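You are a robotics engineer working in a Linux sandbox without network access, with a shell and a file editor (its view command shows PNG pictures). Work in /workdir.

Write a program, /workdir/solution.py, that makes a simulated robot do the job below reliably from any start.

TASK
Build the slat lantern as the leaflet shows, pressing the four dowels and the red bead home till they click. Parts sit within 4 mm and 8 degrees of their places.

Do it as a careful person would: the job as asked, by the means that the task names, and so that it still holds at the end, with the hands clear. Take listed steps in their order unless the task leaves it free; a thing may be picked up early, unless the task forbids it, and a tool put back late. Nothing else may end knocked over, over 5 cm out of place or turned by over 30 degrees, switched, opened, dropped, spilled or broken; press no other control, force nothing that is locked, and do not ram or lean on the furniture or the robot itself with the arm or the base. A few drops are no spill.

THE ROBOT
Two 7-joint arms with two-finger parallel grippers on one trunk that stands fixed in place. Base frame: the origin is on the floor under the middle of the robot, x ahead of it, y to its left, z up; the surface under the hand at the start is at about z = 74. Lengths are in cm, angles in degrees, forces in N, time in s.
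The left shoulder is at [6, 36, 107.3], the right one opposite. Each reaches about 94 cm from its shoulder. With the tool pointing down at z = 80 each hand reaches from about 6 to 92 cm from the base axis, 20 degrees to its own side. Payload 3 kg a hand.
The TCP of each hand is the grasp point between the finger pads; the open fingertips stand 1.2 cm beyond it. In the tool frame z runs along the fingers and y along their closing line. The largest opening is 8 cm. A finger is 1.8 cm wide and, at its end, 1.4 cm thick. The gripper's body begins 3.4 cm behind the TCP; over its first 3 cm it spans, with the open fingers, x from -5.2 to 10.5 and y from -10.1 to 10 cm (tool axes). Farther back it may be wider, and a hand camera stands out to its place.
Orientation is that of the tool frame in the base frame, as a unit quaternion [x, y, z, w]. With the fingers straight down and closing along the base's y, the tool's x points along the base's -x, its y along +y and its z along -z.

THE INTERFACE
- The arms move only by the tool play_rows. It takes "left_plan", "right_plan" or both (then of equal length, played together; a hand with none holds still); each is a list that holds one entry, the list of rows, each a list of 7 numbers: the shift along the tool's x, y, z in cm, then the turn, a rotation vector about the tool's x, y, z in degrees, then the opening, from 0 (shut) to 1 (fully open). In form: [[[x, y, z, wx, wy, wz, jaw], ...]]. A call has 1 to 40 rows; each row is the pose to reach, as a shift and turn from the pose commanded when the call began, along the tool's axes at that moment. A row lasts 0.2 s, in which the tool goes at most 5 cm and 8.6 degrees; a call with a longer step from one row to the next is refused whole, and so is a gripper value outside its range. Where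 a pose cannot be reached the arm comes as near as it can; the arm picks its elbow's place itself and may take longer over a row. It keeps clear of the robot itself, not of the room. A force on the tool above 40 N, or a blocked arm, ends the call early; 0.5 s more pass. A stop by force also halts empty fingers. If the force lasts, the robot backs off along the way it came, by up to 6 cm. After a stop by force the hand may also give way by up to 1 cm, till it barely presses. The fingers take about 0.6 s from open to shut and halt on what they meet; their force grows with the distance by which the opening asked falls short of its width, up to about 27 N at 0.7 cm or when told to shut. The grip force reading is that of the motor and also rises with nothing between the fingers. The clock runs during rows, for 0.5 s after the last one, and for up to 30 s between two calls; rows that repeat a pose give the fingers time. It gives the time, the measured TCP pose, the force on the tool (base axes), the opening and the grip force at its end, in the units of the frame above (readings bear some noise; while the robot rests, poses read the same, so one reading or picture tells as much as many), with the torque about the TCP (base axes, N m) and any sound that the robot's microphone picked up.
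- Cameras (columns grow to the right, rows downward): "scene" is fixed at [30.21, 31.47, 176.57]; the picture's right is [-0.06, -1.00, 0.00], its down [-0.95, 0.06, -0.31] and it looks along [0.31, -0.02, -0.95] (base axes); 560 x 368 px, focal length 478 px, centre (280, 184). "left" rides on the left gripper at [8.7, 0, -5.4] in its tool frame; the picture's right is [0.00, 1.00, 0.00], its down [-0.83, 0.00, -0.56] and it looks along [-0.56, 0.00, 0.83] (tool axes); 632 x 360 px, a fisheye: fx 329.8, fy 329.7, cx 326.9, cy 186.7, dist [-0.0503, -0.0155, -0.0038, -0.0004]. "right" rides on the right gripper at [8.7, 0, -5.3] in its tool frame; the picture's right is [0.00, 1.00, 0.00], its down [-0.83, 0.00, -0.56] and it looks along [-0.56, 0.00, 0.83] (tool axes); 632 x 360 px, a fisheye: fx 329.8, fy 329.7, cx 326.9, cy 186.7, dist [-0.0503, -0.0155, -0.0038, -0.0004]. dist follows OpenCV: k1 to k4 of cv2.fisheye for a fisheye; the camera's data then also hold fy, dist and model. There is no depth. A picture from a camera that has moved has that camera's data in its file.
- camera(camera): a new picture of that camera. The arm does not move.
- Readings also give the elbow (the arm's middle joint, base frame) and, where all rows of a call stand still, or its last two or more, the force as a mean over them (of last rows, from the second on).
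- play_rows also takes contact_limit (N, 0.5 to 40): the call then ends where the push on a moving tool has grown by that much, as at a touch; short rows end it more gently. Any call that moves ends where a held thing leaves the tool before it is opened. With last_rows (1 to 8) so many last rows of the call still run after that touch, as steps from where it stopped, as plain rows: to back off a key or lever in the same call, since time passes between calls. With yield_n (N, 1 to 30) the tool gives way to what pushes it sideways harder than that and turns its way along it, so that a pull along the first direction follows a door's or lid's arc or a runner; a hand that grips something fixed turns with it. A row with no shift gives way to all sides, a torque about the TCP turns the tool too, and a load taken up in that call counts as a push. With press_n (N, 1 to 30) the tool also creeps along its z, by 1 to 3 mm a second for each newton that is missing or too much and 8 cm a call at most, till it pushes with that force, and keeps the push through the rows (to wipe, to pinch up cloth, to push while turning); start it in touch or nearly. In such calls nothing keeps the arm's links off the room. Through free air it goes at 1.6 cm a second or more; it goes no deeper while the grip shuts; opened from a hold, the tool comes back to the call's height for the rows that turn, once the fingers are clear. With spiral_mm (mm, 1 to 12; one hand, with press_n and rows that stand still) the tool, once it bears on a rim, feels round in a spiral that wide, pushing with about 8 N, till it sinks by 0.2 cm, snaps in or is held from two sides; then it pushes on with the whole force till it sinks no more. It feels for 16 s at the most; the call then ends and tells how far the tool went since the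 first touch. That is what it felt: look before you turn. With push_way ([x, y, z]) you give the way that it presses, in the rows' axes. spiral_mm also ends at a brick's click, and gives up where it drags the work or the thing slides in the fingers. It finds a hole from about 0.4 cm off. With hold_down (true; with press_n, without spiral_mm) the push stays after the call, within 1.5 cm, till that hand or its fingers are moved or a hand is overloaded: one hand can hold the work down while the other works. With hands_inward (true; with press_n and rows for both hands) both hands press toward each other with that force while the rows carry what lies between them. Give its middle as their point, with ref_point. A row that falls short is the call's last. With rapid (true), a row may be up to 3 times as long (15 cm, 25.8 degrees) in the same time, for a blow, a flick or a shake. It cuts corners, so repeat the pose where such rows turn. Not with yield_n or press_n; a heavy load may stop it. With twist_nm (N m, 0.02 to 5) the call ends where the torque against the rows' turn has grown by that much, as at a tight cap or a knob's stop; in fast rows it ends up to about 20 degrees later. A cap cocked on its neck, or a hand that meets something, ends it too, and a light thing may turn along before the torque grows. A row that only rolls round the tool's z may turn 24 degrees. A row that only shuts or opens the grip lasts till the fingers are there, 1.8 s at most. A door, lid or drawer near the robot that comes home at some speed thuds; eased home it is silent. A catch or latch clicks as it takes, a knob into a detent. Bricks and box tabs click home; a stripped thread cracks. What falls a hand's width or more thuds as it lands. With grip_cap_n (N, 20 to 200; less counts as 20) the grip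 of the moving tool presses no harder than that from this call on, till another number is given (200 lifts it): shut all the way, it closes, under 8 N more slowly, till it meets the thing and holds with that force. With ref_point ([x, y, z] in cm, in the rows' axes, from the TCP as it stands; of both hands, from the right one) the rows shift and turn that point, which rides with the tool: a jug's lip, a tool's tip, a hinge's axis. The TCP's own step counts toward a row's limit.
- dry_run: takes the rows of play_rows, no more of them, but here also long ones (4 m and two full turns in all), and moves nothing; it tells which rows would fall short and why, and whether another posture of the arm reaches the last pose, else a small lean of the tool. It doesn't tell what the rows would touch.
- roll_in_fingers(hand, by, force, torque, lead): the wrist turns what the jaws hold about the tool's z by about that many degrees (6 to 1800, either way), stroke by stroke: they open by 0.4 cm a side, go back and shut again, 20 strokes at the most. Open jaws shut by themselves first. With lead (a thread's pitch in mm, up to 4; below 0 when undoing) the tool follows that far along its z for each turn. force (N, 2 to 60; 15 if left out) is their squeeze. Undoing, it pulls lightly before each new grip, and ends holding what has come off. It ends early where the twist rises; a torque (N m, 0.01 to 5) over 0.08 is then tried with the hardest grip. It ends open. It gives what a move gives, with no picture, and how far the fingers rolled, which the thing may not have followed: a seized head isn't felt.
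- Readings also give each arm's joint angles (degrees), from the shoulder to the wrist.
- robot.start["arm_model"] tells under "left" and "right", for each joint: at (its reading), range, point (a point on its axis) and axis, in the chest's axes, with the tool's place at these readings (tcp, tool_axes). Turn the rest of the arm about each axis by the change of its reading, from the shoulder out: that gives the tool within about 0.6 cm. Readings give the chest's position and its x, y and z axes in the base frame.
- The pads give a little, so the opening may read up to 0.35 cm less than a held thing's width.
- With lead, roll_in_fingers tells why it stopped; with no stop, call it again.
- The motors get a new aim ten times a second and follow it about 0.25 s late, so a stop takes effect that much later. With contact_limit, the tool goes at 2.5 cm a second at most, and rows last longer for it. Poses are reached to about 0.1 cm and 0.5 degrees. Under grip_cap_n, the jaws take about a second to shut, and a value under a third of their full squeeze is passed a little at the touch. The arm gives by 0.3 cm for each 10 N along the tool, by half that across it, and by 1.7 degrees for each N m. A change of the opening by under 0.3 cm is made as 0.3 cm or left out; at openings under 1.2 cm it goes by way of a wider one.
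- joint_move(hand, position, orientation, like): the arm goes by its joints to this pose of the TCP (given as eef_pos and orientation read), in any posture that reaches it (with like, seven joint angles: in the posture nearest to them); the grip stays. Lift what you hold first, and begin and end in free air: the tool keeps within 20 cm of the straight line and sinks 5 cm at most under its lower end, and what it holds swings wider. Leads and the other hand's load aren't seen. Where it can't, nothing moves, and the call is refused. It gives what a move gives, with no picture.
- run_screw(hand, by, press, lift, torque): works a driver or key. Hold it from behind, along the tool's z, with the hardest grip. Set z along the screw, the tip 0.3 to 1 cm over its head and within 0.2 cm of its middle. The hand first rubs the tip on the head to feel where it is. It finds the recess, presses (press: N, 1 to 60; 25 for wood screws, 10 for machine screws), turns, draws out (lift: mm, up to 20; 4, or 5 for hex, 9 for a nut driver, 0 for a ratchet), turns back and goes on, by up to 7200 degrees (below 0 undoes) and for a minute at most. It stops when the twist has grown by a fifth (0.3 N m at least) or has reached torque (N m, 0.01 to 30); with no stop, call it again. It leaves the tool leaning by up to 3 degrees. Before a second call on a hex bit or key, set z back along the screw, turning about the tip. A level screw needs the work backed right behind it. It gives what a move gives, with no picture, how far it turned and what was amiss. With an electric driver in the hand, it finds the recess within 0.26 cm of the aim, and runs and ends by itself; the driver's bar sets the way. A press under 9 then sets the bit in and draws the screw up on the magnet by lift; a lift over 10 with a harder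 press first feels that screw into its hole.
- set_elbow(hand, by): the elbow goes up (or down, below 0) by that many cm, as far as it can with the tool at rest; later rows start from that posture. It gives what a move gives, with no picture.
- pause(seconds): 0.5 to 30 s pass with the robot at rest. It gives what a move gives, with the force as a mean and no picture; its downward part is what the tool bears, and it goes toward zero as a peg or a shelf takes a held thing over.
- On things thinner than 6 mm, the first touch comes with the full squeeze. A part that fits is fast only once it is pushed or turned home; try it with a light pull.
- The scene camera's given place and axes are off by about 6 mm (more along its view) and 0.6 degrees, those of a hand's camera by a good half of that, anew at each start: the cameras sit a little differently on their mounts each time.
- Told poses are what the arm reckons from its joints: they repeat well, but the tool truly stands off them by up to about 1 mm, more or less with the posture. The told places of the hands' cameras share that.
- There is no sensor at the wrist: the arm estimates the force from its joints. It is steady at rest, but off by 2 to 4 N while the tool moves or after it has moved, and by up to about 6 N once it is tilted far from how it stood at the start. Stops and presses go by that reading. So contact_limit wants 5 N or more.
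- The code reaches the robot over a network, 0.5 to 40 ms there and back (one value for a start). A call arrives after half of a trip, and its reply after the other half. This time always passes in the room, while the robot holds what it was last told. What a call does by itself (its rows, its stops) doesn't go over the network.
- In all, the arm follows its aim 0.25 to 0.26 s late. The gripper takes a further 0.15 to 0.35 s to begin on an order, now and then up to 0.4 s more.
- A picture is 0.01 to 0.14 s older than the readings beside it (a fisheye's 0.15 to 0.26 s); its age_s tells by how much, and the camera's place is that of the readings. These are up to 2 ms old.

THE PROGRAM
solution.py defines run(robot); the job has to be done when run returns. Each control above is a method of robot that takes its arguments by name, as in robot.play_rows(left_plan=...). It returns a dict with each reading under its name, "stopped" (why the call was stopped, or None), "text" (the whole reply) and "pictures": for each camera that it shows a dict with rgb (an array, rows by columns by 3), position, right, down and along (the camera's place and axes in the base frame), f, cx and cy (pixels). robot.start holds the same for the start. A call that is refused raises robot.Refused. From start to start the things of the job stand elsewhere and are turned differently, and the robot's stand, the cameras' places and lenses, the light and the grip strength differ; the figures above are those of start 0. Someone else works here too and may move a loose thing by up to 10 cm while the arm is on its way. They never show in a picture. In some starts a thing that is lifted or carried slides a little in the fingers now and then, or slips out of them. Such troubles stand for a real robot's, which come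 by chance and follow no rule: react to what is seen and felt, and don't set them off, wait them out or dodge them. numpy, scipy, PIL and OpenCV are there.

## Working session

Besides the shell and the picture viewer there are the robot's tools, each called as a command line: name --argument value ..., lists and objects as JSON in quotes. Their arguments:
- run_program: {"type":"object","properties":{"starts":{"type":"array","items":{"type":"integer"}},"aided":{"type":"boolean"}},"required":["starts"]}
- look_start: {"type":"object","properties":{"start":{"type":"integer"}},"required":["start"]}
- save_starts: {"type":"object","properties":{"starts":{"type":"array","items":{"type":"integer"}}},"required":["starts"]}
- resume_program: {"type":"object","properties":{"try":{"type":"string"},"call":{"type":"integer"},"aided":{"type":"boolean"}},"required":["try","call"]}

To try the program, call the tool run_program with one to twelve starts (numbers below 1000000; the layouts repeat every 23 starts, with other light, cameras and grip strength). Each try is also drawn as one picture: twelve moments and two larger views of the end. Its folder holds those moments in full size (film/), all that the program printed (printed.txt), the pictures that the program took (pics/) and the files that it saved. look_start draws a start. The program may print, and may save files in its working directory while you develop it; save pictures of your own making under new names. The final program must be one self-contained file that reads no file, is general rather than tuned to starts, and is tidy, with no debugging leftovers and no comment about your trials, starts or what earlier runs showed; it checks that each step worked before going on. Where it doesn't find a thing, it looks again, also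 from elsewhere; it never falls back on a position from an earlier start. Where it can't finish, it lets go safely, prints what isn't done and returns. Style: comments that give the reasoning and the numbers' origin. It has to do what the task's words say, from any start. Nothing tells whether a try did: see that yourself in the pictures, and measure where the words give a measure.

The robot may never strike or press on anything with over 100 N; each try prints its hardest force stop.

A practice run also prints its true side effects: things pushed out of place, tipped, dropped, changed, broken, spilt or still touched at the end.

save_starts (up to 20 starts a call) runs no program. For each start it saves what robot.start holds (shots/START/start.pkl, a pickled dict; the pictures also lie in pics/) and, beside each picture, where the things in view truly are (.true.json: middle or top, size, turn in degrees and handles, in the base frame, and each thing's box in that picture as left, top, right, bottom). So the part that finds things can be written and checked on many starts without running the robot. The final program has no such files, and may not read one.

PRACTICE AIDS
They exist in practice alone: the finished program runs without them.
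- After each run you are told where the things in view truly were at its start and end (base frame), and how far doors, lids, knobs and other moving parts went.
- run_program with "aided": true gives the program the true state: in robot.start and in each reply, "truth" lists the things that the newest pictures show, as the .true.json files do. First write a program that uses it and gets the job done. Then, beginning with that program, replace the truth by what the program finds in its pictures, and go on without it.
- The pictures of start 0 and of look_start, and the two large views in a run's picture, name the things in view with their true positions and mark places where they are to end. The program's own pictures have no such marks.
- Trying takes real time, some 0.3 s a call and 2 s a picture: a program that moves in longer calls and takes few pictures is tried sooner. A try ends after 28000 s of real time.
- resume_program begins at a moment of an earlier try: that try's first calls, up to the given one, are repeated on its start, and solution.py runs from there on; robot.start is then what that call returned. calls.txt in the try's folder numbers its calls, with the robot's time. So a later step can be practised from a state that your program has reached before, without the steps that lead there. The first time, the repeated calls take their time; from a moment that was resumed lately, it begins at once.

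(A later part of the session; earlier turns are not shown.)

```bash
cd /workdir; cat dev/parts/80_hands.py dev/parts/90_job.py
```

```text
# ---------------------------------------------------------------------------------------------
# Handling parts
# ---------------------------------------------------------------------------------------------
def holds(arm, load):
    """Whether the opening is that of the load; the pads give by up to 0.35."""
    widths = [width_of(load), 2 * FLAME_RADIUS] if load.kind == "light" else [width_of(load)]
    return any(-0.5 < arm.width - width < 0.25 for width in widths)


def ways_to_sit(arm):
    """Starts for a fit of the load, each with its freedom and with how far it may lead.

    The pads leave a load free in their own plane only: it may slide down and swing about them.
    One view can't tell the bead's depth from its height, so it is first taken not to have slid.
    """
    load, pads = arm.carried(), arm.pose @ Pose([0, 0, PAD])
    if load.kind == "bead":
        yield load, (0.3, 0.1, 0, 0, 0, 0), 0.4
        yield load, (0.05, 0.1, 1, 0, 0.5, 0), 1.5
        return
    squeezed = np.abs(arm.load.pose.rot[1]).round()  # its axis along the closing line
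    freedom = np.r_[1 - 0.9 * squeezed, (0.6 + 7.4 * squeezed) * [1, 1, not load.is_round]]
    for slide, swung in [(0, 0), *itertools.product((0.8, 1.8), (0, -20, 20))]:
        pose = pads @ Pose(rot=turn("y", swung)) @ pads.inverse() @ load.pose.lifted(-slide)
        yield load.at(pose), (0.3, 0.3, 1, 3, 3, 3) if load.kind == "roof" else freedom, 5


class Handler(Planner):
    """Picks parts up, pushes them and puts them down."""

    def reach_for(self, arm, thing, pose, then=()):
        """Looks at a thing from above a grip, and goes down to that grip.

        then are the poses that are to follow, for which the elbow is set beforehand.
        """
        own = thing.pose.inverse() @ pose
        self.failed.append(pose)  # till it has worked
        self.travel(arm, arm.drawn_in(approach(pose)[0]), [pose, *then])
        view = self.look(arm)
        found = self.is_there(getattr(thing, "holder", thing), [view])
        snap("over " + thing.name, [view], [thing])  # DEV
        if not found:
            self.failed.pop()
            self.loose = [t for t in self.loose if t is not thing]
            raise Trouble(f"the {thing.name} isn't where it was")
        way = approach(thing.pose @ own)
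        stopped = arm.move(way[1], way[-1], pace=0.5, settle=1, contact_limit=TOUCH)
        trace("down", stopped, arm.pose.pos - way[-1].pos, arm.force, arm.joints)  # DEV
        if not arm.pose.close_to(way[-1]):
            arm.move(way[0])
            raise Trouble(f"the fingers met something on their way to the {thing.name}")
        self.failed.pop()

    @staticmethod
    def lower(arm, goal, pace=0.25, limit=7.0):
        """Goes down gently till it touches; gives how far short of the goal it ended."""
        stopped = arm.move(goal, pace=pace, contact_limit=limit)
        trace("lower", stopped, arm.pose.pos - goal.pos, arm.force, arm.width)  # DEV
        return arm.pose.pos[2] - goal.pos[2]

    @staticmethod
    def draw_back(arm):
        arm.move(arm.drawn_in(approach(arm.pose)[0]), pace=2, settle=2)

    def pick(self, arm, thing, grip, bound):
        """Grips and lifts a thing; bound is the pose that the thing is bound for."""
        arm.set_fingers(grip.opening)
        self.reach_for(arm, thing, grip.pose, [bound @ held(thing, grip.pose).pose.inverse()])
        pose = arm.pose
        for width in np.arange(grip.opening - 0.4, SLAT_WIDE, -0.4) if grip.skew else ():
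            arm.set_fingers(width)  # shut at once, they would flick the slat away instead of turning it
        arm.set_fingers(0, grip_cap_n=20 if thing.kind in FRAIL else 200)
        load = held(thing, pose, arm.width)
        trace("gripped", thing.name, arm.width, arm.force, load.pose)  # DEV
        if not holds(arm, load):
            self.failed.append(grip.pose)
            self.let_go(arm, grip.opening)
            raise Trouble(f"the fingers missed the {thing.name}")
        (self.loose if thing in self.loose else self.seated).remove(thing)
        arm.load, arm.source = load, thing
        stopped = arm.move(lift_off(thing, arm.pose), pace=1.2)
        trace("lifted", stopped, arm.width, arm.force)  # DEV
        self.check_grip(arm)
        # The opening can't tell where along its length a slat is held, and so how far it sticks out.
        if thing.kind == "slat" and thing.stands and not self.see_load(arm, [self.look(arm)]):
            self.failed.append(grip.pose)
            raise Trouble(f"the {thing.name} isn't held as it should be")

    @staticmethod
    def check_grip(arm):
        if not holds(arm, arm.load):
            raise Trouble(f"the {arm.load.name} has slipped out of the fingers")

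    def let_go(self, arm, opening=None):
        """Opens by 0.4 on each side, unless an opening is given, and draws back."""
        opening, arm.load = opening or width_of(arm.load) + 0.8, None
        arm.set_fingers(opening)
        self.draw_back(arm)

    def see_load(self, arm, views):
        """Finds how the load sits in the fingers, and tells if it could."""
        self.check_grip(arm)
        best, found = FOUND, None
        for start, freedom, farthest in ways_to_sit(arm):
            load = copy.copy(start)
            score = fit(load, views, freedom, self.things, (1.0, 0.5, 0.25, 0.15))
            trace("load", load.name, score, arm.carried().pose.inverse() @ load.pose)  # DEV
            if score > best and norm(load.middle - start.middle) < farthest:
                best, found = score, load
            if best > 0.52:  # false fits stay under this
                break
        if found:
            arm.load = found.at(arm.pose.inverse() @ found.pose)
        found or snap("noload", views, [arm.carried()])  # DEV
        return found is not None

    def put_down(self, arm, thing):
        """Stands the load where thing is: on the table, or back in the rack."""
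        def end():
            turns = [thing.pose @ t @ arm.load.pose.inverse() for t in turns_of(thing)]
            return min(turns, key=lambda pose: norm(to_vector(pose.rot.T @ planned.rot)))

        planned = thing.pose @ arm.load.pose.inverse()
        self.travel(arm, lift_off(thing, planned).lifted(slide_of(thing.name)), [planned])
        view = self.look(arm)
        self.see_load(arm, [view])  # one that points away from the camera is put down by touch alone
        snap("put " + arm.load.name, [view], [arm.carried(), thing])  # DEV
        arm.move(lift_off(thing, end()), pace=1)
        if self.lower(arm, end().lifted(-0.4)) > 1.2:
            arm.move(lift_off(thing, end()), pace=1)
            raise Trouble(f"something is in the way of the {thing.name}")
        self.check_grip(arm)
        (self.seated if isinstance(thing, Seated) else self.loose).append(thing)
        self.let_go(arm)
        if 5 < thing.pose.tilt < 30:
            thing.pose = thing.laid(thing.middle, UPRIGHT).pose
        if not self.is_there(getattr(thing, "holder", thing), [self.look(arm)]):
            raise Trouble(f"the {thing.name} hasn't stayed where it was put")

    def push(self, arm, slat, hook, push, length):
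        """Pushes a slat along the table with the shut fingertips."""
        def stroke():
            return slat.pose.rot @ push.way

        arm.set_fingers(0)
        self.reach_for(arm, slat, hook.pose, [hook.pose.shifted(stroke() * length)])
        if push.in_hole:
            self.lower(arm, arm.pose.lifted(-0.9), limit=5)
        start = arm.pose
        stopped = arm.move(start.shifted(stroke() * (length + HOOK_GAP)), pace=0.5, settle=1, contact_limit=TOUCH)
        gone = (arm.pose.pos - start.pos) @ stroke() - HOOK_GAP
        trace("pushed", stopped, length, gone, arm.force)  # DEV
        arm.move(arm.pose.shifted(-HOOK_GAP * stroke()))
        slat.pose = pushed(slat, push, max(gone, 0)).pose
        self.draw_back(arm)
        self.failed.append(hook.pose)  # should the slat not have followed, it is tried in another way
        view = self.look(arm)
        found = self.is_there(slat, [view], (1.6, 0.8, 0.4, 0.2))
        snap("pushed", [view], [slat])  # DEV
        if not found:
            raise Trouble(f"the {slat.name} hasn't gone where it was pushed")
# ---------------------------------------------------------------------------------------------
# The job
# ---------------------------------------------------------------------------------------------
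STEPS = ("tea light", "shade", "dowel", *(colour + " slat" for colour in LAYERS), "roof", "bead")
MOST_MOVES, MOST_TROUBLES = 120, 8


class Builder(Fitter):
    """Works through the leaflet, and takes stock anew whenever something has gone amiss."""

    def open_steps(self):
        done = [t for t in self.seated if is_built_in(t) and t.home]
        return [name for name in STEPS if places(name, done)]

    def next_option(self, name):
        """The next move toward putting in a part of this name."""
        parts = [t for t in self.things if t.name == name and not is_built_in(t)]
        if not parts:
            raise Trouble(f"no {name} is to be found")
        # What has fallen is seen to first, for it may lie on the lantern. What the lantern would hem
        # in is taken away while there is still room over the base. The farthest dowel takes the
        # most slanting grip, which suits the farthest hole.
        firsts = [([t], t.name == name) for t in self.loose
                  if not t.stands and (t.name == name or t.kind in ("dowel", "slat"))]
        if name in ("shade", "dowel"):
            firsts.append(([t for t in self.loose if self.hemmed_in(t)], False))
        if name == "dowel":
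            firsts.append(([max(parts, key=lambda t: norm(t.pose.pos - self.left.shoulder))], True))
        moves = (self.first_move(*first, awkward) for first in [*firsts, (parts, True)] for awkward in (False, True))
        options = itertools.chain(moves, (self.detour(t) for t in parts))
        for option in filter(None, options):
            return option
        self.failed.clear()
        raise Trouble(f"there is no way to get at the {name}")

    def advance(self, name):
        """Makes one move toward putting in a part of this name."""
        keep(self)  # DEV
        for part in self.on(self.base):
            if not part.home:
                return self.press_home(part)
        for arm in (self.left, self.right):
            if arm.load:
                return self.seat(arm) if arm.load.name == name else self.set_aside(arm)
        _, arm, thing, action, grip, goal, _ = self.next_option(name)
        trace("=====", name, ":", action, thing.name, arm.side, thing.pose.pos, grip.pitch, grip.offset, grip.opening, goal)  # DEV
        self.park(self.other(arm))
        if action == "push":
            self.push(arm, thing, grip, *goal)
        elif action == "shift":
            self.pick(arm, thing, grip, goal.lifted(2))
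            self.set_aside(arm, goal)
        else:
            self.pick(arm, thing, grip, (self.base.pose @ goal).lifted(aim_height(name) - goal.pos[2]))
            self.seat(arm)

    def set_aside(self, arm, goal=None):
        """Puts a load down: at a goal, or back where it came from, or else on a free spot; at worst
        just as it hangs from an upright hand."""
        load, source = arm.carried(), arm.source
        first = [goal] if goal else [source.pose] if source.stands or isinstance(source, Seated) else []
        rests = [rest for rest, _ in rests_for(load)] + [DOWN @ arm.load.pose.rot]
        spot = self.free_spot(arm, arm.load, itertools.chain(first, *(self.spots(load, r) for r in rests)))
        if spot is None:
            raise Trouble(f"there is no room to put the {load.name} down")
        in_rack = isinstance(source, Seated) and norm(spot.pos - source.pose.pos) < 0.1
        thing = source if in_rack else Thing(load.name, spot)
        thing.pose = spot
        self.park(self.other(arm))
        self.put_down(arm, thing)

    def free_hands(self):
        """Opens the fingers that have lost their load, and puts down what is still held, if it can."""
        for arm in (self.left, self.right):
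            try:
                if arm.load and holds(arm, arm.load):
                    self.set_aside(arm)
            except Trouble as trouble:
                print(trouble)
                trace("TROUBLE too", trouble)  # DEV
            if arm.load and not holds(arm, arm.load):
                self.let_go(arm, 4)

    def seek_missing(self, views):
        """Seeks the parts whose places aren't known. The one that was to go in next may have fallen in."""
        name = self.open_steps()[0]
        for place in places(name, self.on(self.base)) if self.named("base") else ():
            part = Seated(name, self.base, place)
            part.home = part.kind not in PRESSED
            if name in self.missing() and self.sits_right(part, best_views(part, views, [self.room.leaflet], 3)):
                self.seated.append(part)
        for name in self.missing():
            # The dowels are found with their rack; until then, its edges could be taken for them.
            if name in self.missing() and (name != "dowel" or self.named("rack")):
                self.seek(name, views)

    def recover(self):
        """Frees the hands and takes stock; if something stays missing, from other places as well."""
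        self.free_hands()
        for offset in (0, ELSEWHERE):
            self.seek_missing(self.resurvey(offset))
            if not self.missing() or not self.open_steps():
                return

    def build(self):
        """Goes on till all is done, or till too much has gone amiss over one part."""
        troubles, amiss = Counter(), bool(self.missing())
        for _ in range(MOST_MOVES):
            try:
                if amiss and self.open_steps():
                    self.recover()
                amiss = False
                if not self.open_steps():
                    return self.centre_roof()
                self.advance(self.open_steps()[0])
            except Trouble as trouble:
                print(trouble)
                trace("TROUBLE", trouble)  # DEV
                amiss, stage = True, sum(map(is_built_in, self.seated))
                troubles[stage] += 1
                if troubles[stage] > MOST_TROUBLES:
                    return

    def finish(self):
        """Empties the hands and takes them away. A load that has no place is let go where it touches down."""
        self.free_hands()
        for arm in (self.left, self.right):
            if arm.load:
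                self.lower(arm, arm.pose.lifted(TABLE - arm.carried().lowest))
                self.let_go(arm)
        for arm in (self.left, self.right):
            self.park(arm)


def run(robot):
    robot = Spy(robot)  # DEV
    builder = Builder(robot)
    builder.survey = lambda survey=builder.survey: resumed(builder) or survey()  # DEV
    try:
        builder.survey()
        builder.build()
        builder.finish()
    except Trouble as trouble:
        print(trouble)
    undone = builder.open_steps()
    print("Not done: " + ", ".join(undone) if undone else "The lantern is built.")
```

```bash
cd /workdir; cat dev/parts/85_seating.py; cat dev/parts/10_head.py
```

```text
# ---------------------------------------------------------------------------------------------
# Putting parts on the lantern
# ---------------------------------------------------------------------------------------------
# Where a part doesn't go in as aimed, it is tried again a little to each side.
FEELS = [(0, 0, 0), (0, 0, 0), (0.2, 0, 0), (-0.2, 0, 0), (0, 0.2, 0), (0, -0.2, 0)]
GIVE, HARDEST = 0.06, 37.0  # far out, the arm gives by this much for each N; it stops by itself at 40 N


class Fitter(Handler):
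    """Lines parts up with the lantern, lowers them into their places and presses them home."""

    def face(self, arm, target, bearings):
        """Puts a hand where it sees a point from the side, along one of the bearings; tells if it could."""
        for bearing, far, high in itertools.product(bearings, (24, 29, 19), (9.5, 14)):
            spot = tool(target + UP * high - far * turn("z", bearing)[:, 0], bearing, 14)
            if self.route(arm, spot):
                if not arm.load:
                    arm.set_fingers(8)
                self.travel(arm, spot)
                return True
        return False

    def post_witness(self, arm):
        """Has the other hand look along the closing line, to see the lean that the hand's own camera can't."""
        witness, bearing = self.other(arm), heading(arm.pose.rot[:, 1])
        bearing += 180 * (np.sin(np.radians(bearing)) * witness.sign > 0)
        return self.face(witness, arm.carried().middle, bearing + np.array([0, -20, 20, -35, 35]))

    def see_lantern(self, arm, witnessed):
        """Finds the lantern in the hand's view and the witness's; gives these views.

        The witness's view is tied to the lantern, so that the errors of both cameras drop out.
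        """
        views = [self.look(arm), self.look(self.other(arm)).detach()] if witnessed else [self.look(arm)]
        base, before = self.base, self.base.pose
        firm = [t for t in self.riders(base) if t.kind != "roof"]  # the roof shifts as the bead is put on
        score = fit(base, views, (0.3, 0.3, 0, 0, 0, 2), self.scene(), (0.6, 0.3, 0.2), firm,
                    [view.camera for view in views[1:]])
        trace("lantern", score, base.pose.pos - before.pos, wrap(base.pose.yaw - before.yaw), views[-1].camera.mount if witnessed else "")  # DEV
        if score < enough(base):
            snap("nobase", views, [self.base, *self.on(self.base)])  # DEV
            base.pose = before
            raise Trouble("the base isn't where it was")
        for roof in self.built("roof"):
            self.sits_right(roof, views)
        return views

    def built(self, kind):
        return [t for t in self.on(self.base) if t.kind == kind]

    def see_both(self, arm, witnessed):
        """Finds the lantern and the load. Both are seen in one picture, and so alike in error."""
        views = self.see_lantern(arm, witnessed)
        if not self.see_load(arm, views):
            raise Trouble(f"the {arm.load.name} isn't seen as it should sit in the fingers")
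        snap("aim " + arm.load.name, views, [arm.carried(), self.base, *self.on(self.base)])  # DEV

    def as_built(self, thing, place):
        """A place, shifted and turned to suit what the part goes on: the dowels' tops, or the roof's pin."""
        if thing.kind == "bead":
            return Pose(self.built("roof")[0].place.outward([0, 0, KNOB_TOP]), place.rot)
        if thing.kind not in ("slat", "roof"):
            return place
        tops = place.inward([t.place.outward(UP * DOWEL_LONG) for t in self.built("dowel")])
        tops = tops[np.abs(tops[:, 1]) < thing.high[1]] * [1, 1, 0]
        holes = np.round(tops / HOLE) * HOLE
        return place @ Pose(tops.mean(0), turn("z", np.degrees(cross(holes, tops)[:, 2].sum() / (holes ** 2).sum())))

    def over(self, arm, place, height):
        """The tool's pose that holds the load over a place on the base, with its foot at a height."""
        lined_up = self.base.pose @ self.as_built(arm.load, place)
        return lined_up.lifted(height - place.pos[2]) @ arm.load.pose.inverse()

    def aim(self, arm, place, witnessed):
        """Lines the load up just over its place."""
        for _ in range(4):
            self.see_both(arm, witnessed)
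            goal = self.over(arm, place, aim_height(arm.load.name))
            trace("aim", goal.pos - arm.pose.pos, to_vector(goal.rot @ arm.pose.rot.T), arm.joints)  # DEV
            if arm.pose.close_to(goal):
                return
            self.travel(arm, goal)
        raise Trouble(f"the {arm.load.name} can't be lined up")

    @staticmethod
    def press(arm, end):
        """Presses straight down toward the tool's pose end, or a little beyond, till it clicks; then eases off.

        A part stays as it stands at the click, and the arm gives sideways under the load. So it goes
        by short steps, each of which also takes the tool back onto the line.
        """
        asked, deepest = arm.pose, end.pos[2] - 0.5
        while not arm.clicked and arm.force[2] < HARDEST - 2 and min(arm.pose.pos[2], asked.pos[2] + 3) > deepest:
            step = Pose([*end.pos[:2], arm.pose.pos[2] - min(0.25, GIVE * (HARDEST - arm.force[2]))], end.rot)
            asked = asked @ arm.pose.inverse() @ step
            stopped = arm.play([step] * 2)
            trace("press", stopped, arm.clicked, arm.pose.pos - end.pos, to_vector(arm.pose.rot @ end.rot.T), arm.force, arm.width)  # DEV
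            if stopped:
                return
        arm.play([arm.pose @ asked.inverse() @ arm.pose] * 2)
        trace("eased", arm.pose.pos - end.pos, arm.force)  # DEV

    def insert(self, arm, place, feel, witnessed):
        """Lowers the load into its place, aiming off by feel; tells whether it went in."""
        kind, (engage, release) = arm.load.kind, entry(arm.load.name)

        def at(height):
            return self.over(arm, place, height).shifted(feel)

        def short():
            return arm.pose.pos[2] - at(release).pos[2]

        arm.clicked = False
        arm.move(at(engage + 0.6), pace=0.5, contact_limit=TOUCH)
        self.lower(arm, at(release if kind == "slat" else release - 0.3))
        self.check_grip(arm)
        # These have as little as 0.1 cm of play and may come to bear on a rim; then they feel round.
        perched = {"light": 0.2, "shade": 0.2, "bead": 0.45}.get(kind, np.inf)
        if perched < short() < engage - release + 0.5:
            arm.play([arm.pose] * 8, press_n=10, spiral_mm=4, push_way=(-arm.pose.rot[2]).tolist())
            trace("spiral", short(), arm.pose.pos - at(release).pos, arm.force, arm.clicked)  # DEV
        # The bead is pressed afterward: if it slid in the grip, the fingertips would strike the knob.
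        if kind in ("light", "shade", "bead"):
            return short() < perched + 0.1
        if kind == "dowel":
            if short() > engage - release - 0.1:
                return False
            self.press(arm, self.over(arm, place, release))
            if arm.clicked:
                return True
        elif short() > 0.45:
            return False
        # The part may have given way in the fingers instead, so a picture has to confirm it.
        self.see_both(arm, witnessed)
        foot = place.inverse() @ self.base.pose.inverse() @ arm.carried().pose
        trace("in", foot, foot.tilt)  # DEV
        deepest = engage - 0.3 if kind == "dowel" else release + 0.6
        return norm(foot.pos[:2]) < 0.7 and place.pos[2] + foot.pos[2] < deepest

    def seat(self, arm):
        """Puts the load in its place on the lantern, and sees that it sits there."""
        name, kind = arm.load.name, arm.load.kind
        place = self.best_place(arm, arm.load) or self.best_place(arm, arm.load, room=0.1)
        if place is None:
            raise Trouble(f"the {name} can't be put in as it is held")
        self.travel(arm, self.over(arm, place, aim_height(name)), [self.over(arm, place, entry(name)[1])])
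        witnessed = kind == "dowel" and self.post_witness(arm)
        for feel in FEELS:
            self.aim(arm, place, witnessed)
            start = arm.pose
            if self.insert(arm, place, feel, witnessed):
                break
            arm.move(start, pace=1, settle=2)
        else:
            raise Trouble(f"the {name} doesn't go in")
        part = Seated(name, self.base, place)
        part.home = arm.clicked or kind not in PRESSED
        self.seated.append(part)
        self.let_go(arm)
        self.check_seat(arm, part, witnessed)

    def sits_right(self, part, views):
        """Whether a part is seen in its place; notes how it sits there.

        Parts have about 0.15 cm of play. A dowel may lean, and a push fit may stand proud.
        """
        twin, others = Thing(part.name, part.pose), [t for t in self.scene() if t is not part]
        rise = 0 if part.home else 0.8
        freedom = {"dowel": (0.1, 0.1, rise, 1.5, 1.5, 0), "bead": (0.1, 0.1, rise, 0, 0, 0),
                   "slat": (0.15, 0.15, 0.15, 0, 0, 1), "roof": (0.15, 0.15, 0.15, 0.5, 0.5, 1)}
        score = fit(twin, views, freedom.get(part.kind, (0.1, 0.1, 0, 0, 0, 0)), others, (0.5, 0.3, 0.2))
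        off = twin.middle - part.middle
        trace("sits", part.name, score, off, self.base.pose.inverse() @ twin.pose, "top", self.base.pose.inward(twin.pose.outward(UP * twin.high[2])))  # DEV
        snap("sits " + part.name, views, [twin])  # DEV
        if score < enough(part) or norm(off[:2]) > 0.4 or abs(off[2]) > 0.3 + rise:
            return False
        if part.kind in freedom:
            part.pose = twin.pose
        return True

    def check_seat(self, arm, part, witnessed):
        """Looks at a part that has been let go: from above and, in doubt, from the side."""
        if self.sits_right(part, self.see_lantern(arm, witnessed)) or part.kind in PRESSED and part.home:
            return
        if self.face(arm, part.middle, heading(part.middle - arm.shoulder) + np.array([0, -20, 20])):
            if self.sits_right(part, self.see_lantern(arm, False)):
                return
        self.seated.remove(part)
        raise Trouble(f"the {part.name} isn't seen in its place")

    def press_home(self, part):
        """Presses a dowel or the bead on its top with the shut fingertips, till it clicks."""
        arm = self.left
        place = self.as_built(part, min(places(part.name, []), key=lambda p: norm(p.pos - part.place.pos)))
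        top, home = (pose.outward([0, 0, part.high[2] + TIP]) for pose in (part.pose, self.base.pose @ place))
        space, bearing = self.space(arm, without=[part]), heading(top - arm.shoulder)
        yaws = [yaw for yaw in sorted(range(0, 360, 15), key=lambda yaw: abs(wrap(yaw - bearing)))
                if arm.reaches(tool(top, yaw)) and not in_way(arm, space, tool(home, yaw), 0.0)]
        if not yaws:
            raise Trouble(f"the top of the {part.name} can't be reached")
        arm.set_fingers(0)
        own = self.base.pose.inverse() @ tool(home, yaws[0])
        self.reach_for(arm, part, tool([*top[:2], home[2] + DOWEL_SUNK + 0.6], yaws[0]))
        arm.clicked = False
        self.lower(arm, arm.pose.lifted(-DOWEL_SUNK - 1))
        self.press(arm, self.base.pose @ own)
        # One that bears the hardest push at its full depth has clicked unheard.
        part.home = arm.clicked or abs(arm.pose.pos[2] - home[2]) < 0.15
        self.draw_back(arm)
        if not part.home:
            raise Trouble(f"the {part.name} doesn't click")
        part.place = place
        arm.set_fingers(4)
        self.check_seat(arm, part, False)

    def centre_roof(self):
        """The roof has 0.25 of play, and is dragged along as the bead feels for its pin. If it is off
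        by half of what is allowed, it is taken by the bead and shifted back."""
        def off():
            return (roof.pose.pos - self.base.pose.pos) * [1, 1, 0]

        arm, (roof,), (bead,) = self.left, self.built("roof"), self.built("bead")
        space = self.space(arm, without=[bead])
        clear = (g for g in grips(bead, arm) if self.is_clear(arm, space, approach(g.pose), g.opening))
        trace("roof off", off())  # DEV
        for grip in itertools.islice(clear, 1) if norm(off()) > 0.2 else ():
            arm.set_fingers(grip.opening)
            self.reach_for(arm, bead, grip.pose)
            arm.set_fingers(0)
            arm.move(arm.pose.shifted(-off()), pace=0.1, settle=2, contact_limit=TOUCH)
            self.let_go(arm, grip.opening)
            self.check_seat(arm, bead, False)
            trace("roof off", off())  # DEV
        if norm(off()) > 0.3:
            raise Trouble("the roof sits off the middle")
"""Builds the slat lantern of the leaflet.

The order is the leaflet's: tea light, shade, four dowels, five crosswise pairs of slats (red,
orange, yellow, green, blue), roof, bead. The left hand builds; the right hand fetches what lies
beyond the left one's reach and lends its camera for a second view.

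Every part has a model of its shape. The models are fitted to the edges in the hands' pictures,
which gives the places of the parts on the table, in the fingers and on the lantern, and also the
small errors of the cameras' mounts. The same models, with those of the arms and the room, tell
which grips and ways are free.

Lengths are in cm, angles in degrees, forces in N; places are in the robot's base frame.
"""
import copy
import itertools
import re
from collections import Counter, namedtuple
from functools import cached_property, lru_cache

import cv2
import numpy as np
from scipy import ndimage
from scipy.spatial.transform import Rotation

# ---------------------------------------------------------------------------------------------
# Measures. The table's height is given; the parts were measured in calibrated close-ups.
# ---------------------------------------------------------------------------------------------
TABLE = 74.0
BASE_SIDE, BASE_HIGH = 12.8, 2.4
RING_RADIUS, RING_HIGH = 2.5, 0.55
HOLE = 4.3  # the holes of base, slats and roof lie this far from the middle, along each side
SLAT_LONG, SLAT_WIDE, SLAT_HIGH = 11.2, 1.8, 1.5
DOWEL_RADIUS, DOWEL_LONG = 0.4, 10.2
DOWEL_SUNK = 1.45  # how deep a dowel that is home stands in the base
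RACK_LONG, RACK_WIDE, RACK_HIGH = 15.2, 2.9, 2.35
RACK_PITCH, RACK_FLOOR = 4.0, 0.4
LIGHT_RADIUS, LIGHT_HIGH, FLAME_RADIUS, FLAME_TOP = 1.88, 1.8, 0.35, 3.5
SHADE_RADIUS, SHADE_HIGH = 2.9, 6.6
ROOF_SIDE, ROOF_HIGH = 11.2, 0.4
KNOB_RADIUS, KNOB_TOP, PIN_RADIUS, PIN_TOP = 1.2, 2.6, 0.25, 3.6
BEAD_RADIUS, BEAD_HIGH = 1.0, 2.1
LAYERS = ("red", "orange", "yellow", "green", "blue")

UP = np.array([0.0, 0.0, 1.0])
DOWN = np.diag([-1.0, 1.0, -1.0])  # the tool with its fingers down, its camera toward the robot


class Trouble(Exception):
    """A step that has not worked."""


def turn(axis, degrees):
    """The rotation matrix about "x", "y" or "z"."""
    c, s = np.cos(np.radians(degrees)), np.sin(np.radians(degrees))
    return np.array({"x": [[1, 0, 0], [0, c, -s], [0, s, c]],
                     "y": [[c, 0, s], [0, 1, 0], [-s, 0, c]],
                     "z": [[c, -s, 0], [s, c, 0], [0, 0, 1]]}[axis])


def from_vector(degrees):
    return cv2.Rodrigues(np.radians(np.asarray(degrees, float)))[0]


def to_vector(rot):
    return Rotation.from_matrix(rot).as_rotvec(degrees=True)


def norm(v):
    return np.sqrt(np.einsum("...i,...i", v, v))


def cross(a, b):
    return a[..., [1, 2, 0]] * b[..., [2, 0, 1]] - a[..., [2, 0, 1]] * b[..., [1, 2, 0]]


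def unit(v):
    return v / (norm(v)[..., None] + 1e-12)


def wrap(degrees, period=360.0):
    return (degrees + period / 2) % period - period / 2


def heading(v):
    return np.degrees(np.arctan2(v[1], v[0]))


def angle_between(a, b):
    return np.degrees(np.arccos(np.clip(np.dot(unit(a), unit(b)), -1, 1)))


class Pose:
    """A place and an orientation. a @ b is the pose b, given in the frame of a."""

    def __init__(self, pos=(0, 0, 0), rot=np.eye(3)):
        self.pos, self.rot = np.array(pos, float), np.array(rot, float)

    def __matmul__(self, other):
        return Pose(self.pos + self.rot @ other.pos, self.rot @ other.rot)

    def inverse(self):
        return Pose(-self.rot.T @ self.pos, self.rot.T)

    def outward(self, points):
        return np.asarray(points, float) @ self.rot.T + self.pos

    def inward(self, points):
        return (np.asarray(points, float) - self.pos) @ self.rot

    def shifted(self, by):
        return Pose(self.pos + by, self.rot)

    def lifted(self, by):
        return self.shifted(UP * by)

    def close_to(self, other, within=0.4):
        """Whether the poses agree to within so many cm, and to 5 degrees for each cm."""
        return norm(self.pos - other.pos) < within and norm(to_vector(self.rot.T @ other.rot)) < 5 * within

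    @property
    def yaw(self):
        return heading(self.rot[:, 0])

    @property
    def tilt(self):
        return angle_between(self.rot[:, 2], UP)


def standing(x, y, yaw=0.0, z=TABLE):
    return Pose([x, y, z], turn("z", yaw))


def tool(pos, yaw=0.0, pitch=0.0):
    """A pose of the tool. A pitch about its closing line lowers the camera and tilts its view up."""
    return Pose(pos, turn("z", yaw) @ turn("y", -pitch) @ DOWN)


def frame(pos, z, x):
    """The pose with this z axis whose x axis lies toward x."""
    z = unit(z)
    x = unit(x - z * np.dot(x, z))
    return Pose(pos, np.array([x, cross(z, x), z]).T)


def swing(a, b):
    """The shortest turn, as a rotation vector, that takes the direction a to the direction b."""
    return unit(cross(a, b)) * angle_between(a, b)
```

```bash
cd /workdir; cat dev/parts/40_arms.py; cat dev/mvrun.py dev/mvload.py dev/moved.py dev/t_st.py
```

```text
# ---------------------------------------------------------------------------------------------
# The arms
# ---------------------------------------------------------------------------------------------
# From the arm's model: the wrist joint lies 20.7 behind the TCP and 8.8 off the tool's axis, on
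# the shoulder's side. Upper arm and forearm span 71.9 when straight; at 71 the elbow still bends
# by 18 degrees.
WRIST_BACK, WRIST_OFF = 20.7, 8.8
UPPER_ARM, FOREARM, STRETCH = 32.66, 39.28, 71.0
# The last joint goes from -209 to 119. Near its ends the arm swings its elbow out, toward the wall.
ROLL_MIDDLE, ROLL_PLAY = -45.0, 150.0
LEAST_STEEP = np.cos(np.radians(50))  # leaning farther, the wrist nears the end of its bend and flips
# With the third joint near 90 degrees and the upper arm upright, the elbow flips out to the side.
TWIST_EASY, TWIST_MOST = 25.0, 50.0
ROW_TURN = 7.5  # of the 8.6 degrees that a row may turn


class Linkage:
    """An arm's joints, from its given model, in order to tell beforehand where its elbow will go."""

    def __init__(self, start, side):
        model = start["arm_model"][side]
        chest = Pose(start["chest position"], np.array(start["chest axes"]).T)
        self.zero, self.limits = np.array(model["at"]), np.array(model["range"])
        self.points, self.axes = chest.outward(model["point"]), unit(np.array(model["axis"]) @ chest.rot.T)
        self.tool = chest @ Pose(model["tcp"], np.array(model["tool_axes"]).T)

    def chain(self, joints):
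        """The tool's pose, and a point and the direction of each joint's axis."""
        link, points, axes = Pose(), [], []
        for point, axis, angle in zip(self.points, self.axes, joints - self.zero):
            points.append(link.outward(point))
            axes.append(link.rot @ axis)
            rot = from_vector(axis * angle)
            link = link @ Pose(point - rot @ point, rot)
        return link @ self.tool, np.array(points), np.array(axes)

    def rates(self, joints):
        """The tool's pose, and how it shifts and turns for a degree of each joint."""
        pose, points, axes = self.chain(joints)
        return pose, np.vstack([np.radians(cross(axes, pose.pos - points)).T, axes.T])

    def follow(self, joints, pose):
        """The joints after a step to a pose near by.

        The robot takes the least change of the joints that gets it there, so that its elbow swings
        out by up to 10 cm as the hand turns; this tells the elbow's place to about 0.3 cm.
        """
        now, rates = self.rates(joints)
        return joints + np.linalg.pinv(rates) @ np.r_[pose.pos - now.pos, to_vector(pose.rot @ now.rot.T)]

    def swings(self, joints, sense):
        """Postures, 8 degrees apart, as the elbow swings one way round while the tool stays put."""
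        pose, rates = self.rates(joints)
        last = sense * np.linalg.svd(rates)[2][-1]
        for _ in range(12):
            idle = np.linalg.svd(self.rates(joints)[1])[2][-1]
            last = idle * np.sign(idle @ last)
            joints = self.follow(self.follow(joints + 8 * last, pose), pose)
            yield joints

    def leeway(self, joints):
        """How far all joints are from the ends of their ranges."""
        return np.minimum(joints - self.limits[:, 0], self.limits[:, 1] - joints).min()


class Arm:
    """One arm: its readings, its shape and its moves.

    load is what it holds, in the tool frame, and source is that thing as it stood before.
    """

    def __init__(self, robot, side):
        self.robot, self.side = robot, side
        self.sign = 1 if side == "left" else -1
        self.shoulder = np.array([6.0, 36.0 * self.sign, 107.3])
        # Its rest is out of the other hand's way and, on the left, clear of the wall and the door.
        self.rest = tool([52, 34 if side == "left" else -42, TABLE + 29])
        self.camera, self.jaw, self.clicked = Camera(), 1.0, False
        self.load = self.source = None
        # The wrist's housing stands out by 12.5 toward the other arm and by 5.8 on the outer side.
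        # The forearm joins it on the inner side and fills out toward the elbow.
        inner, outer = -12.5 * self.sign, 5.8 * self.sign
        self.wrist_shape = Thing("wrist", Pose(), [post(5.4, *sorted((inner, outer)))])
        self.forearm_shape = Thing("forearm", Pose(), [
            Box([-5.5, min(inner, edge), start], [5.5, max(inner, edge), end])
            for edge, start, end in ((0, 3, 11), (outer / 2, 11, 17), (outer, 17, 28))])
        # The elbow's housing stands out by 13 on the outer side; it is given 2.5 to spare.
        self.elbow_shape = Thing("elbow", Pose(), [post(7, *sorted((0, 15.5 * self.sign)))])
        self.linkage = Linkage(robot.start, side)
        self.note(robot.start)

    def note(self, reply):
        def reading(name):
            return np.array(reply[f"{self.side}_{name}"], float)

        self.pose = Pose(reading("eef_pos"), Rotation.from_quat(reading("orientation")).as_matrix())
        self.width, self.force = float(reading("width")), reading("wrist_force")
        self.joints = reading("joint angles")
        self.elbow = reading("elbow")  # DEV
        self.clicked |= bool(re.search(r"heard:.*(snap|click)", reply["text"]))
        self.text = reply["text"]  # DEV

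    # --- geometry ---
    def roll(self, pose):
        """The last joint's angle at a pose, from the middle of its range."""
        return wrap(self.sign * heading(pose.inward(self.shoulder)) - ROLL_MIDDLE)

    def spare(self, pose):
        """How much farther the arm could stretch than it has to."""
        x, y, z = pose.inward(self.shoulder)
        return STRETCH - np.hypot(np.hypot(x, y) - WRIST_OFF, z + WRIST_BACK)

    def reaches(self, pose):
        return self.spare(pose) >= 0 and abs(self.roll(pose)) <= ROLL_PLAY and -pose.rot[2, 2] > LEAST_STEEP

    def plain_posture(self, pose):
        """The joints at a pose, for an arm that comes there straight from the posture that it began in."""
        joints = self.linkage.zero
        for step in self.line(self.linkage.tool, pose, 4):
            joints = self.linkage.follow(joints, step)
        return joints

    def can_lean(self, pose, space):
        """Whether the joints allow a pose, with the wrist neither flipped over nor turned into something.
        That is in doubt only where the tool leans far."""
        if angle_between(pose.rot[:, 2], -UP) < 38:
            return True
        joints = self.plain_posture(pose)
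        return (self.linkage.leeway(joints) > 9 and abs(joints[2]) < TWIST_MOST and abs(joints[4]) < 100
                and not space.touched(self.limbs(pose, joints)[0], 0))

    def drawn_in(self, pose):
        """The pose, shifted toward the shoulder as far as it takes to reach it."""
        while self.spare(pose) < 0:
            pose = pose.shifted(0.5 * unit((self.shoulder - pose.pos) * [1, 1, 0]))
        return pose

    def usual_posture(self, pose):
        """Wrist and elbow at a pose, with the elbow up, and turned inward if the hand is far out."""
        toward = self.shoulder - [0, 15 * self.sign * (pose.pos[1] * self.sign > 40), 0]
        wrist = frame(pose.outward([0, 0, -WRIST_BACK]), pose.rot[:, 2], toward - pose.pos).outward([WRIST_OFF, 0, 0])
        span = norm(self.shoulder - wrist)
        rise = np.arccos(min((FOREARM ** 2 + span ** 2 - UPPER_ARM ** 2) / (2 * FOREARM * span), 1))
        return wrist, frame(wrist, toward - wrist, UP).outward(FOREARM * np.array([np.sin(rise), 0, np.cos(rise)]))

    def limbs(self, pose, joints=None):
        """Wrist and forearm at a pose; where the joints are known, the elbow as well."""
        if joints is None:
            (wrist, elbow), known = self.usual_posture(pose), []
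        else:
            _, points, axes = self.linkage.chain(joints)
            wrist, elbow = points[5], points[3]
            hinge = axes[3] * np.sign(self.linkage.axes[3, 1])
            known = [self.elbow_shape.at(frame(elbow, hinge, UP))]
        across = cross(pose.rot[:, 2], wrist - pose.pos)
        return [self.wrist_shape.at(frame(wrist, across, pose.rot[:, 2])),
                self.forearm_shape.at(frame(wrist, elbow - wrist, cross(across, elbow - wrist))), *known]

    def body(self):
        """The whole arm as it stands."""
        return [self.finger_pair(fat=0.3), HAND.at(self.pose), *self.limbs(self.pose, self.joints)]

    def resting_body(self):
        return [HAND.at(self.rest), *self.limbs(self.rest)]

    def finger_pair(self, pose=None, width=None, fat=0.0):
        width = self.width if width is None else width
        return fingers(round(width, 1), fat).at(pose or self.pose)

    def carried(self, pose=None):
        return self.load.at((pose or self.pose) @ self.load.pose)

    def line(self, start, goal, pace):
        """Poses from start to goal, pace apart, with half steps at both ends.

        The turn about the vertical goes the way round that the last joint allows.
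        """
        leans = [swing(-UP, p.rot[:, 2]) for p in (start, goal)]
        yaws = []
        for pose, lean in zip((start, goal), leans):
            middle = heading(pose.pos - self.shoulder) + self.sign * ROLL_MIDDLE
            yaws.append(middle + wrap(heading((from_vector(-lean) @ pose.rot @ DOWN)[:, 0]) - middle))
        turned = abs(yaws[1] - yaws[0]) + norm(leans[1] - leans[0])
        count = int(np.ceil(max(norm(goal.pos - start.pos) / pace, turned / ROW_TURN, 1)))
        shares = [*((np.arange(count) + 0.5) / count), 1.0]
        return [Pose(start.pos + s * (goal.pos - start.pos),
                     from_vector(leans[0] + s * (leans[1] - leans[0]))
                     @ turn("z", yaws[0] + s * (yaws[1] - yaws[0])) @ DOWN) for s in shares]

    # --- moves ---
    def play(self, poses, **options):
        """Goes through poses; gives the reason of a stop, or None.

        Rows are reckoned from the measured pose: in free air it is the commanded one, and after a
        stop or a press it is all that is known.
        """
        while poses:
            back, rows = self.pose.inverse(), []
            for pose in poses[:40]:
                step = back @ pose
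                rows.append([*map(float, step.pos), *map(float, to_vector(step.rot)), self.jaw])
                if norm(rows[-1][3:6]) > 165:  # a rotation vector flips over at 180 degrees
                    break
            poses = poses[len(rows):]
            try:
                reply = self.robot.play_rows(**{self.side + "_plan": [rows]}, **options)
            except self.robot.Refused as refusal:
                raise Trouble(f"a move of the {self.side} hand was refused ({refusal})") from None
            self.note(reply)
            if reply["stopped"]:
                return reply["stopped"]
        return None

    def move(self, *goals, pace=3.5, settle=0, **options):
        """Goes along straight lines; settle is a number of rows to stand still for at the end."""
        poses = [self.pose]
        for goal in goals:
            poses += self.line(poses[-1], goal, pace)
        return self.play(poses[1:] + poses[-1:] * settle, **options)

    def leap(self, pose, joints):
        """Goes by the joints to a pose and a posture; gives the reason of a failure, or None."""
        try:
            reply = self.robot.joint_move(
                hand=self.side, position=pose.pos.tolist(), like=joints.tolist(),
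                orientation=Rotation.from_matrix(pose.rot).as_quat().tolist())
        except self.robot.Refused as refusal:
            return str(refusal)
        self.note(reply)
        trace("posture", self.joints, self.joints - joints, self.elbow)  # DEV
        return reply["stopped"] or ("it took another posture" if abs(self.joints - joints).max() > 6 else None)

    def set_fingers(self, width, **options):
        """Opens to a width; 0 shuts them."""
        self.jaw = float(np.clip(width / 8, 0, 1))
        self.play([self.pose] * 3, **options)

    def picture(self):
        return self.robot.camera(camera=self.side)["pictures"][self.side]
from mvload import *
for g in sys.argv[1:]:
    P=mv(g);print(g,end=' ')
    for k in range(int(os.environ.get('N',8))):
        log=[];t0=time.time()
        if not P.open_steps(): break
        try: act(P,P.open_steps()[0],log)
        except Trouble: print(log[-1],f'{time.time()-t0:.0f}s',end=' ');break
        print(log[-1]+(f'({time.time()-t0:.0f}s)' if time.time()-t0>6 else ''),end=' ',flush=True)
    print(flush=True)
from why import *
from top import top
def mv(tag):
    s=int(tag.split('_')[1]);P=setup(s);L,S=pickle.load(open(f'/workdir/dev/exp/mv_{tag}.pkl','rb'))
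    P.loose=[Thing(n,Pose(p,r)) for n,p,r in L];P.seated=[Seated(n,P.named(h)[0],Pose(p,r)) for n,h,p,r in S];return P
if __name__=='__main__':
    ims=[]
    for g in sys.argv[1:]:
        im=top(mv(g),6);cv2.putText(im,g,(45,30),0,.8,(0,0,0),2);ims.append(im)
    sheet(ims,3,rot=False)
"""Monte Carlo: the target is moved by 3-10 cm before a pick; is there still a plan?  moved.py SEED layouts"""
from plan_test import *
import plan_test
def clone(P):
    Q=copy.copy(P);Q.left,Q.right=copy.copy(P.left),copy.copy(P.right);m={t:copy.copy(t) for t in P.things}
    Q.loose=[m[t] for t in P.loose];Q.seated=[m[t] for t in P.seated];Q.failed=[]
    for t in Q.seated: t.holder=m[t.holder]
    return Q,m
def moved(Q,t,rng):
    sp=Q.space(without=[t,*Q.on(t)])
    for _ in range(50):
        d=rng.uniform(3,10)*turn('z',rng.uniform(0,360))[:,0];u=t.at(t.pose.shifted(d))
        if not sp.touched(u,0.3)-{Q.room.table} and Q.room.on_table(u.pose.outward(u.bounds*.9)).all(): t.pose=u.pose;return d
if __name__=='__main__':
  seed=int(sys.argv[1])
  for s in [int(a) for a in sys.argv[2:]]:
    rng=np.random.default_rng(seed*100+s);P=setup(s);n=0;seen=set()
    for k in range(40):
        names=P.open_steps()
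        if not names: break
        try: o=P.next_option(names[0])
        except Trouble: break
        t=o.thing
        if t in P.loose and t not in seen:
            seen.add(t);Q,m=clone(P);u=m[t];p0=u.pose.pos.copy();d=moved(Q,u,rng);n+=1
            easy=d is None or o.action=='build' and u.kind!='light' and Q.options([u],True,False,())[:1] and not Q.options([u],True,False,())[0].blockers if u.name==names[0] else False
            if not easy:
                log=[];t0=time.time();p1=u.pose.pos.copy();ok=True;save=[(x.name,x.pose.pos,x.pose.rot) for x in Q.loose],[(x.name,x.holder.name,x.place.pos,x.place.rot) for x in Q.seated]
                try:
                    for j in range(30):
                        if u not in Q.loose: break
                        act(Q,Q.open_steps()[0],log)
                        if u in Q.loose and norm(u.pose.pos-p1)>1 and log[-1].startswith('SHIFT'): break
                    else: ok=False
                except Trouble: ok=False
                if not ok or any('!' in l for l in log):
                    print('FAIL' if not ok else 'WARN',s,k,u.name,p0[:2].round(1),p1[:2].round(1),round(u.pose.yaw),f'{time.time()-t0:.0f}s',' '.join(log[-4:]),flush=True)
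                    pickle.dump(save,open(f'/workdir/dev/exp/mv_{seed}_{s}_{k}.pkl','wb'))
        act(P,names[0],[])
    print('done',s,n,flush=True)
from why import *
import lib
b=lib.builder('033_start156',214)
A=b.left; print(A.joints,A.pose.pos,A.width)
lib.Postures
r=b.route(A,A.rest); print(r)
po=lib.Postures(A,b.space(A)); print(po.room,po.most,po.leeway,[t.name for t in po.near_hand(A.pose,.1)])
print(b.route_by_leap(A,A.rest))
for rise in (0,3,7,12):
    start=A.drawn_in(A.pose.lifted(rise)); j,tw=po.run_through(A.joints,[A.pose,start]); print(rise,j[-1].round(),tw,[[t.name for t in po.near_hand(p,.1)] for p in A.line(A.pose,start,1)])
sp=b.space(A)
for j in (A.joints,A.linkage.follow(A.joints,A.pose)):
  for l in A.limbs(A.linkage.chain(j)[0],j):
    for t in sp.touched(l,1): print(l.name,t.name,t.pose.pos,min(t.distance(l.skin()).min(),l.distance(t.skin()).min()))
  print(A.linkage.leeway(j), j, A.linkage.chain(j)[0].pos-A.pose.pos)
print(angle_between(A.pose.rot[:,2],-UP),A.roll(A.pose))
```

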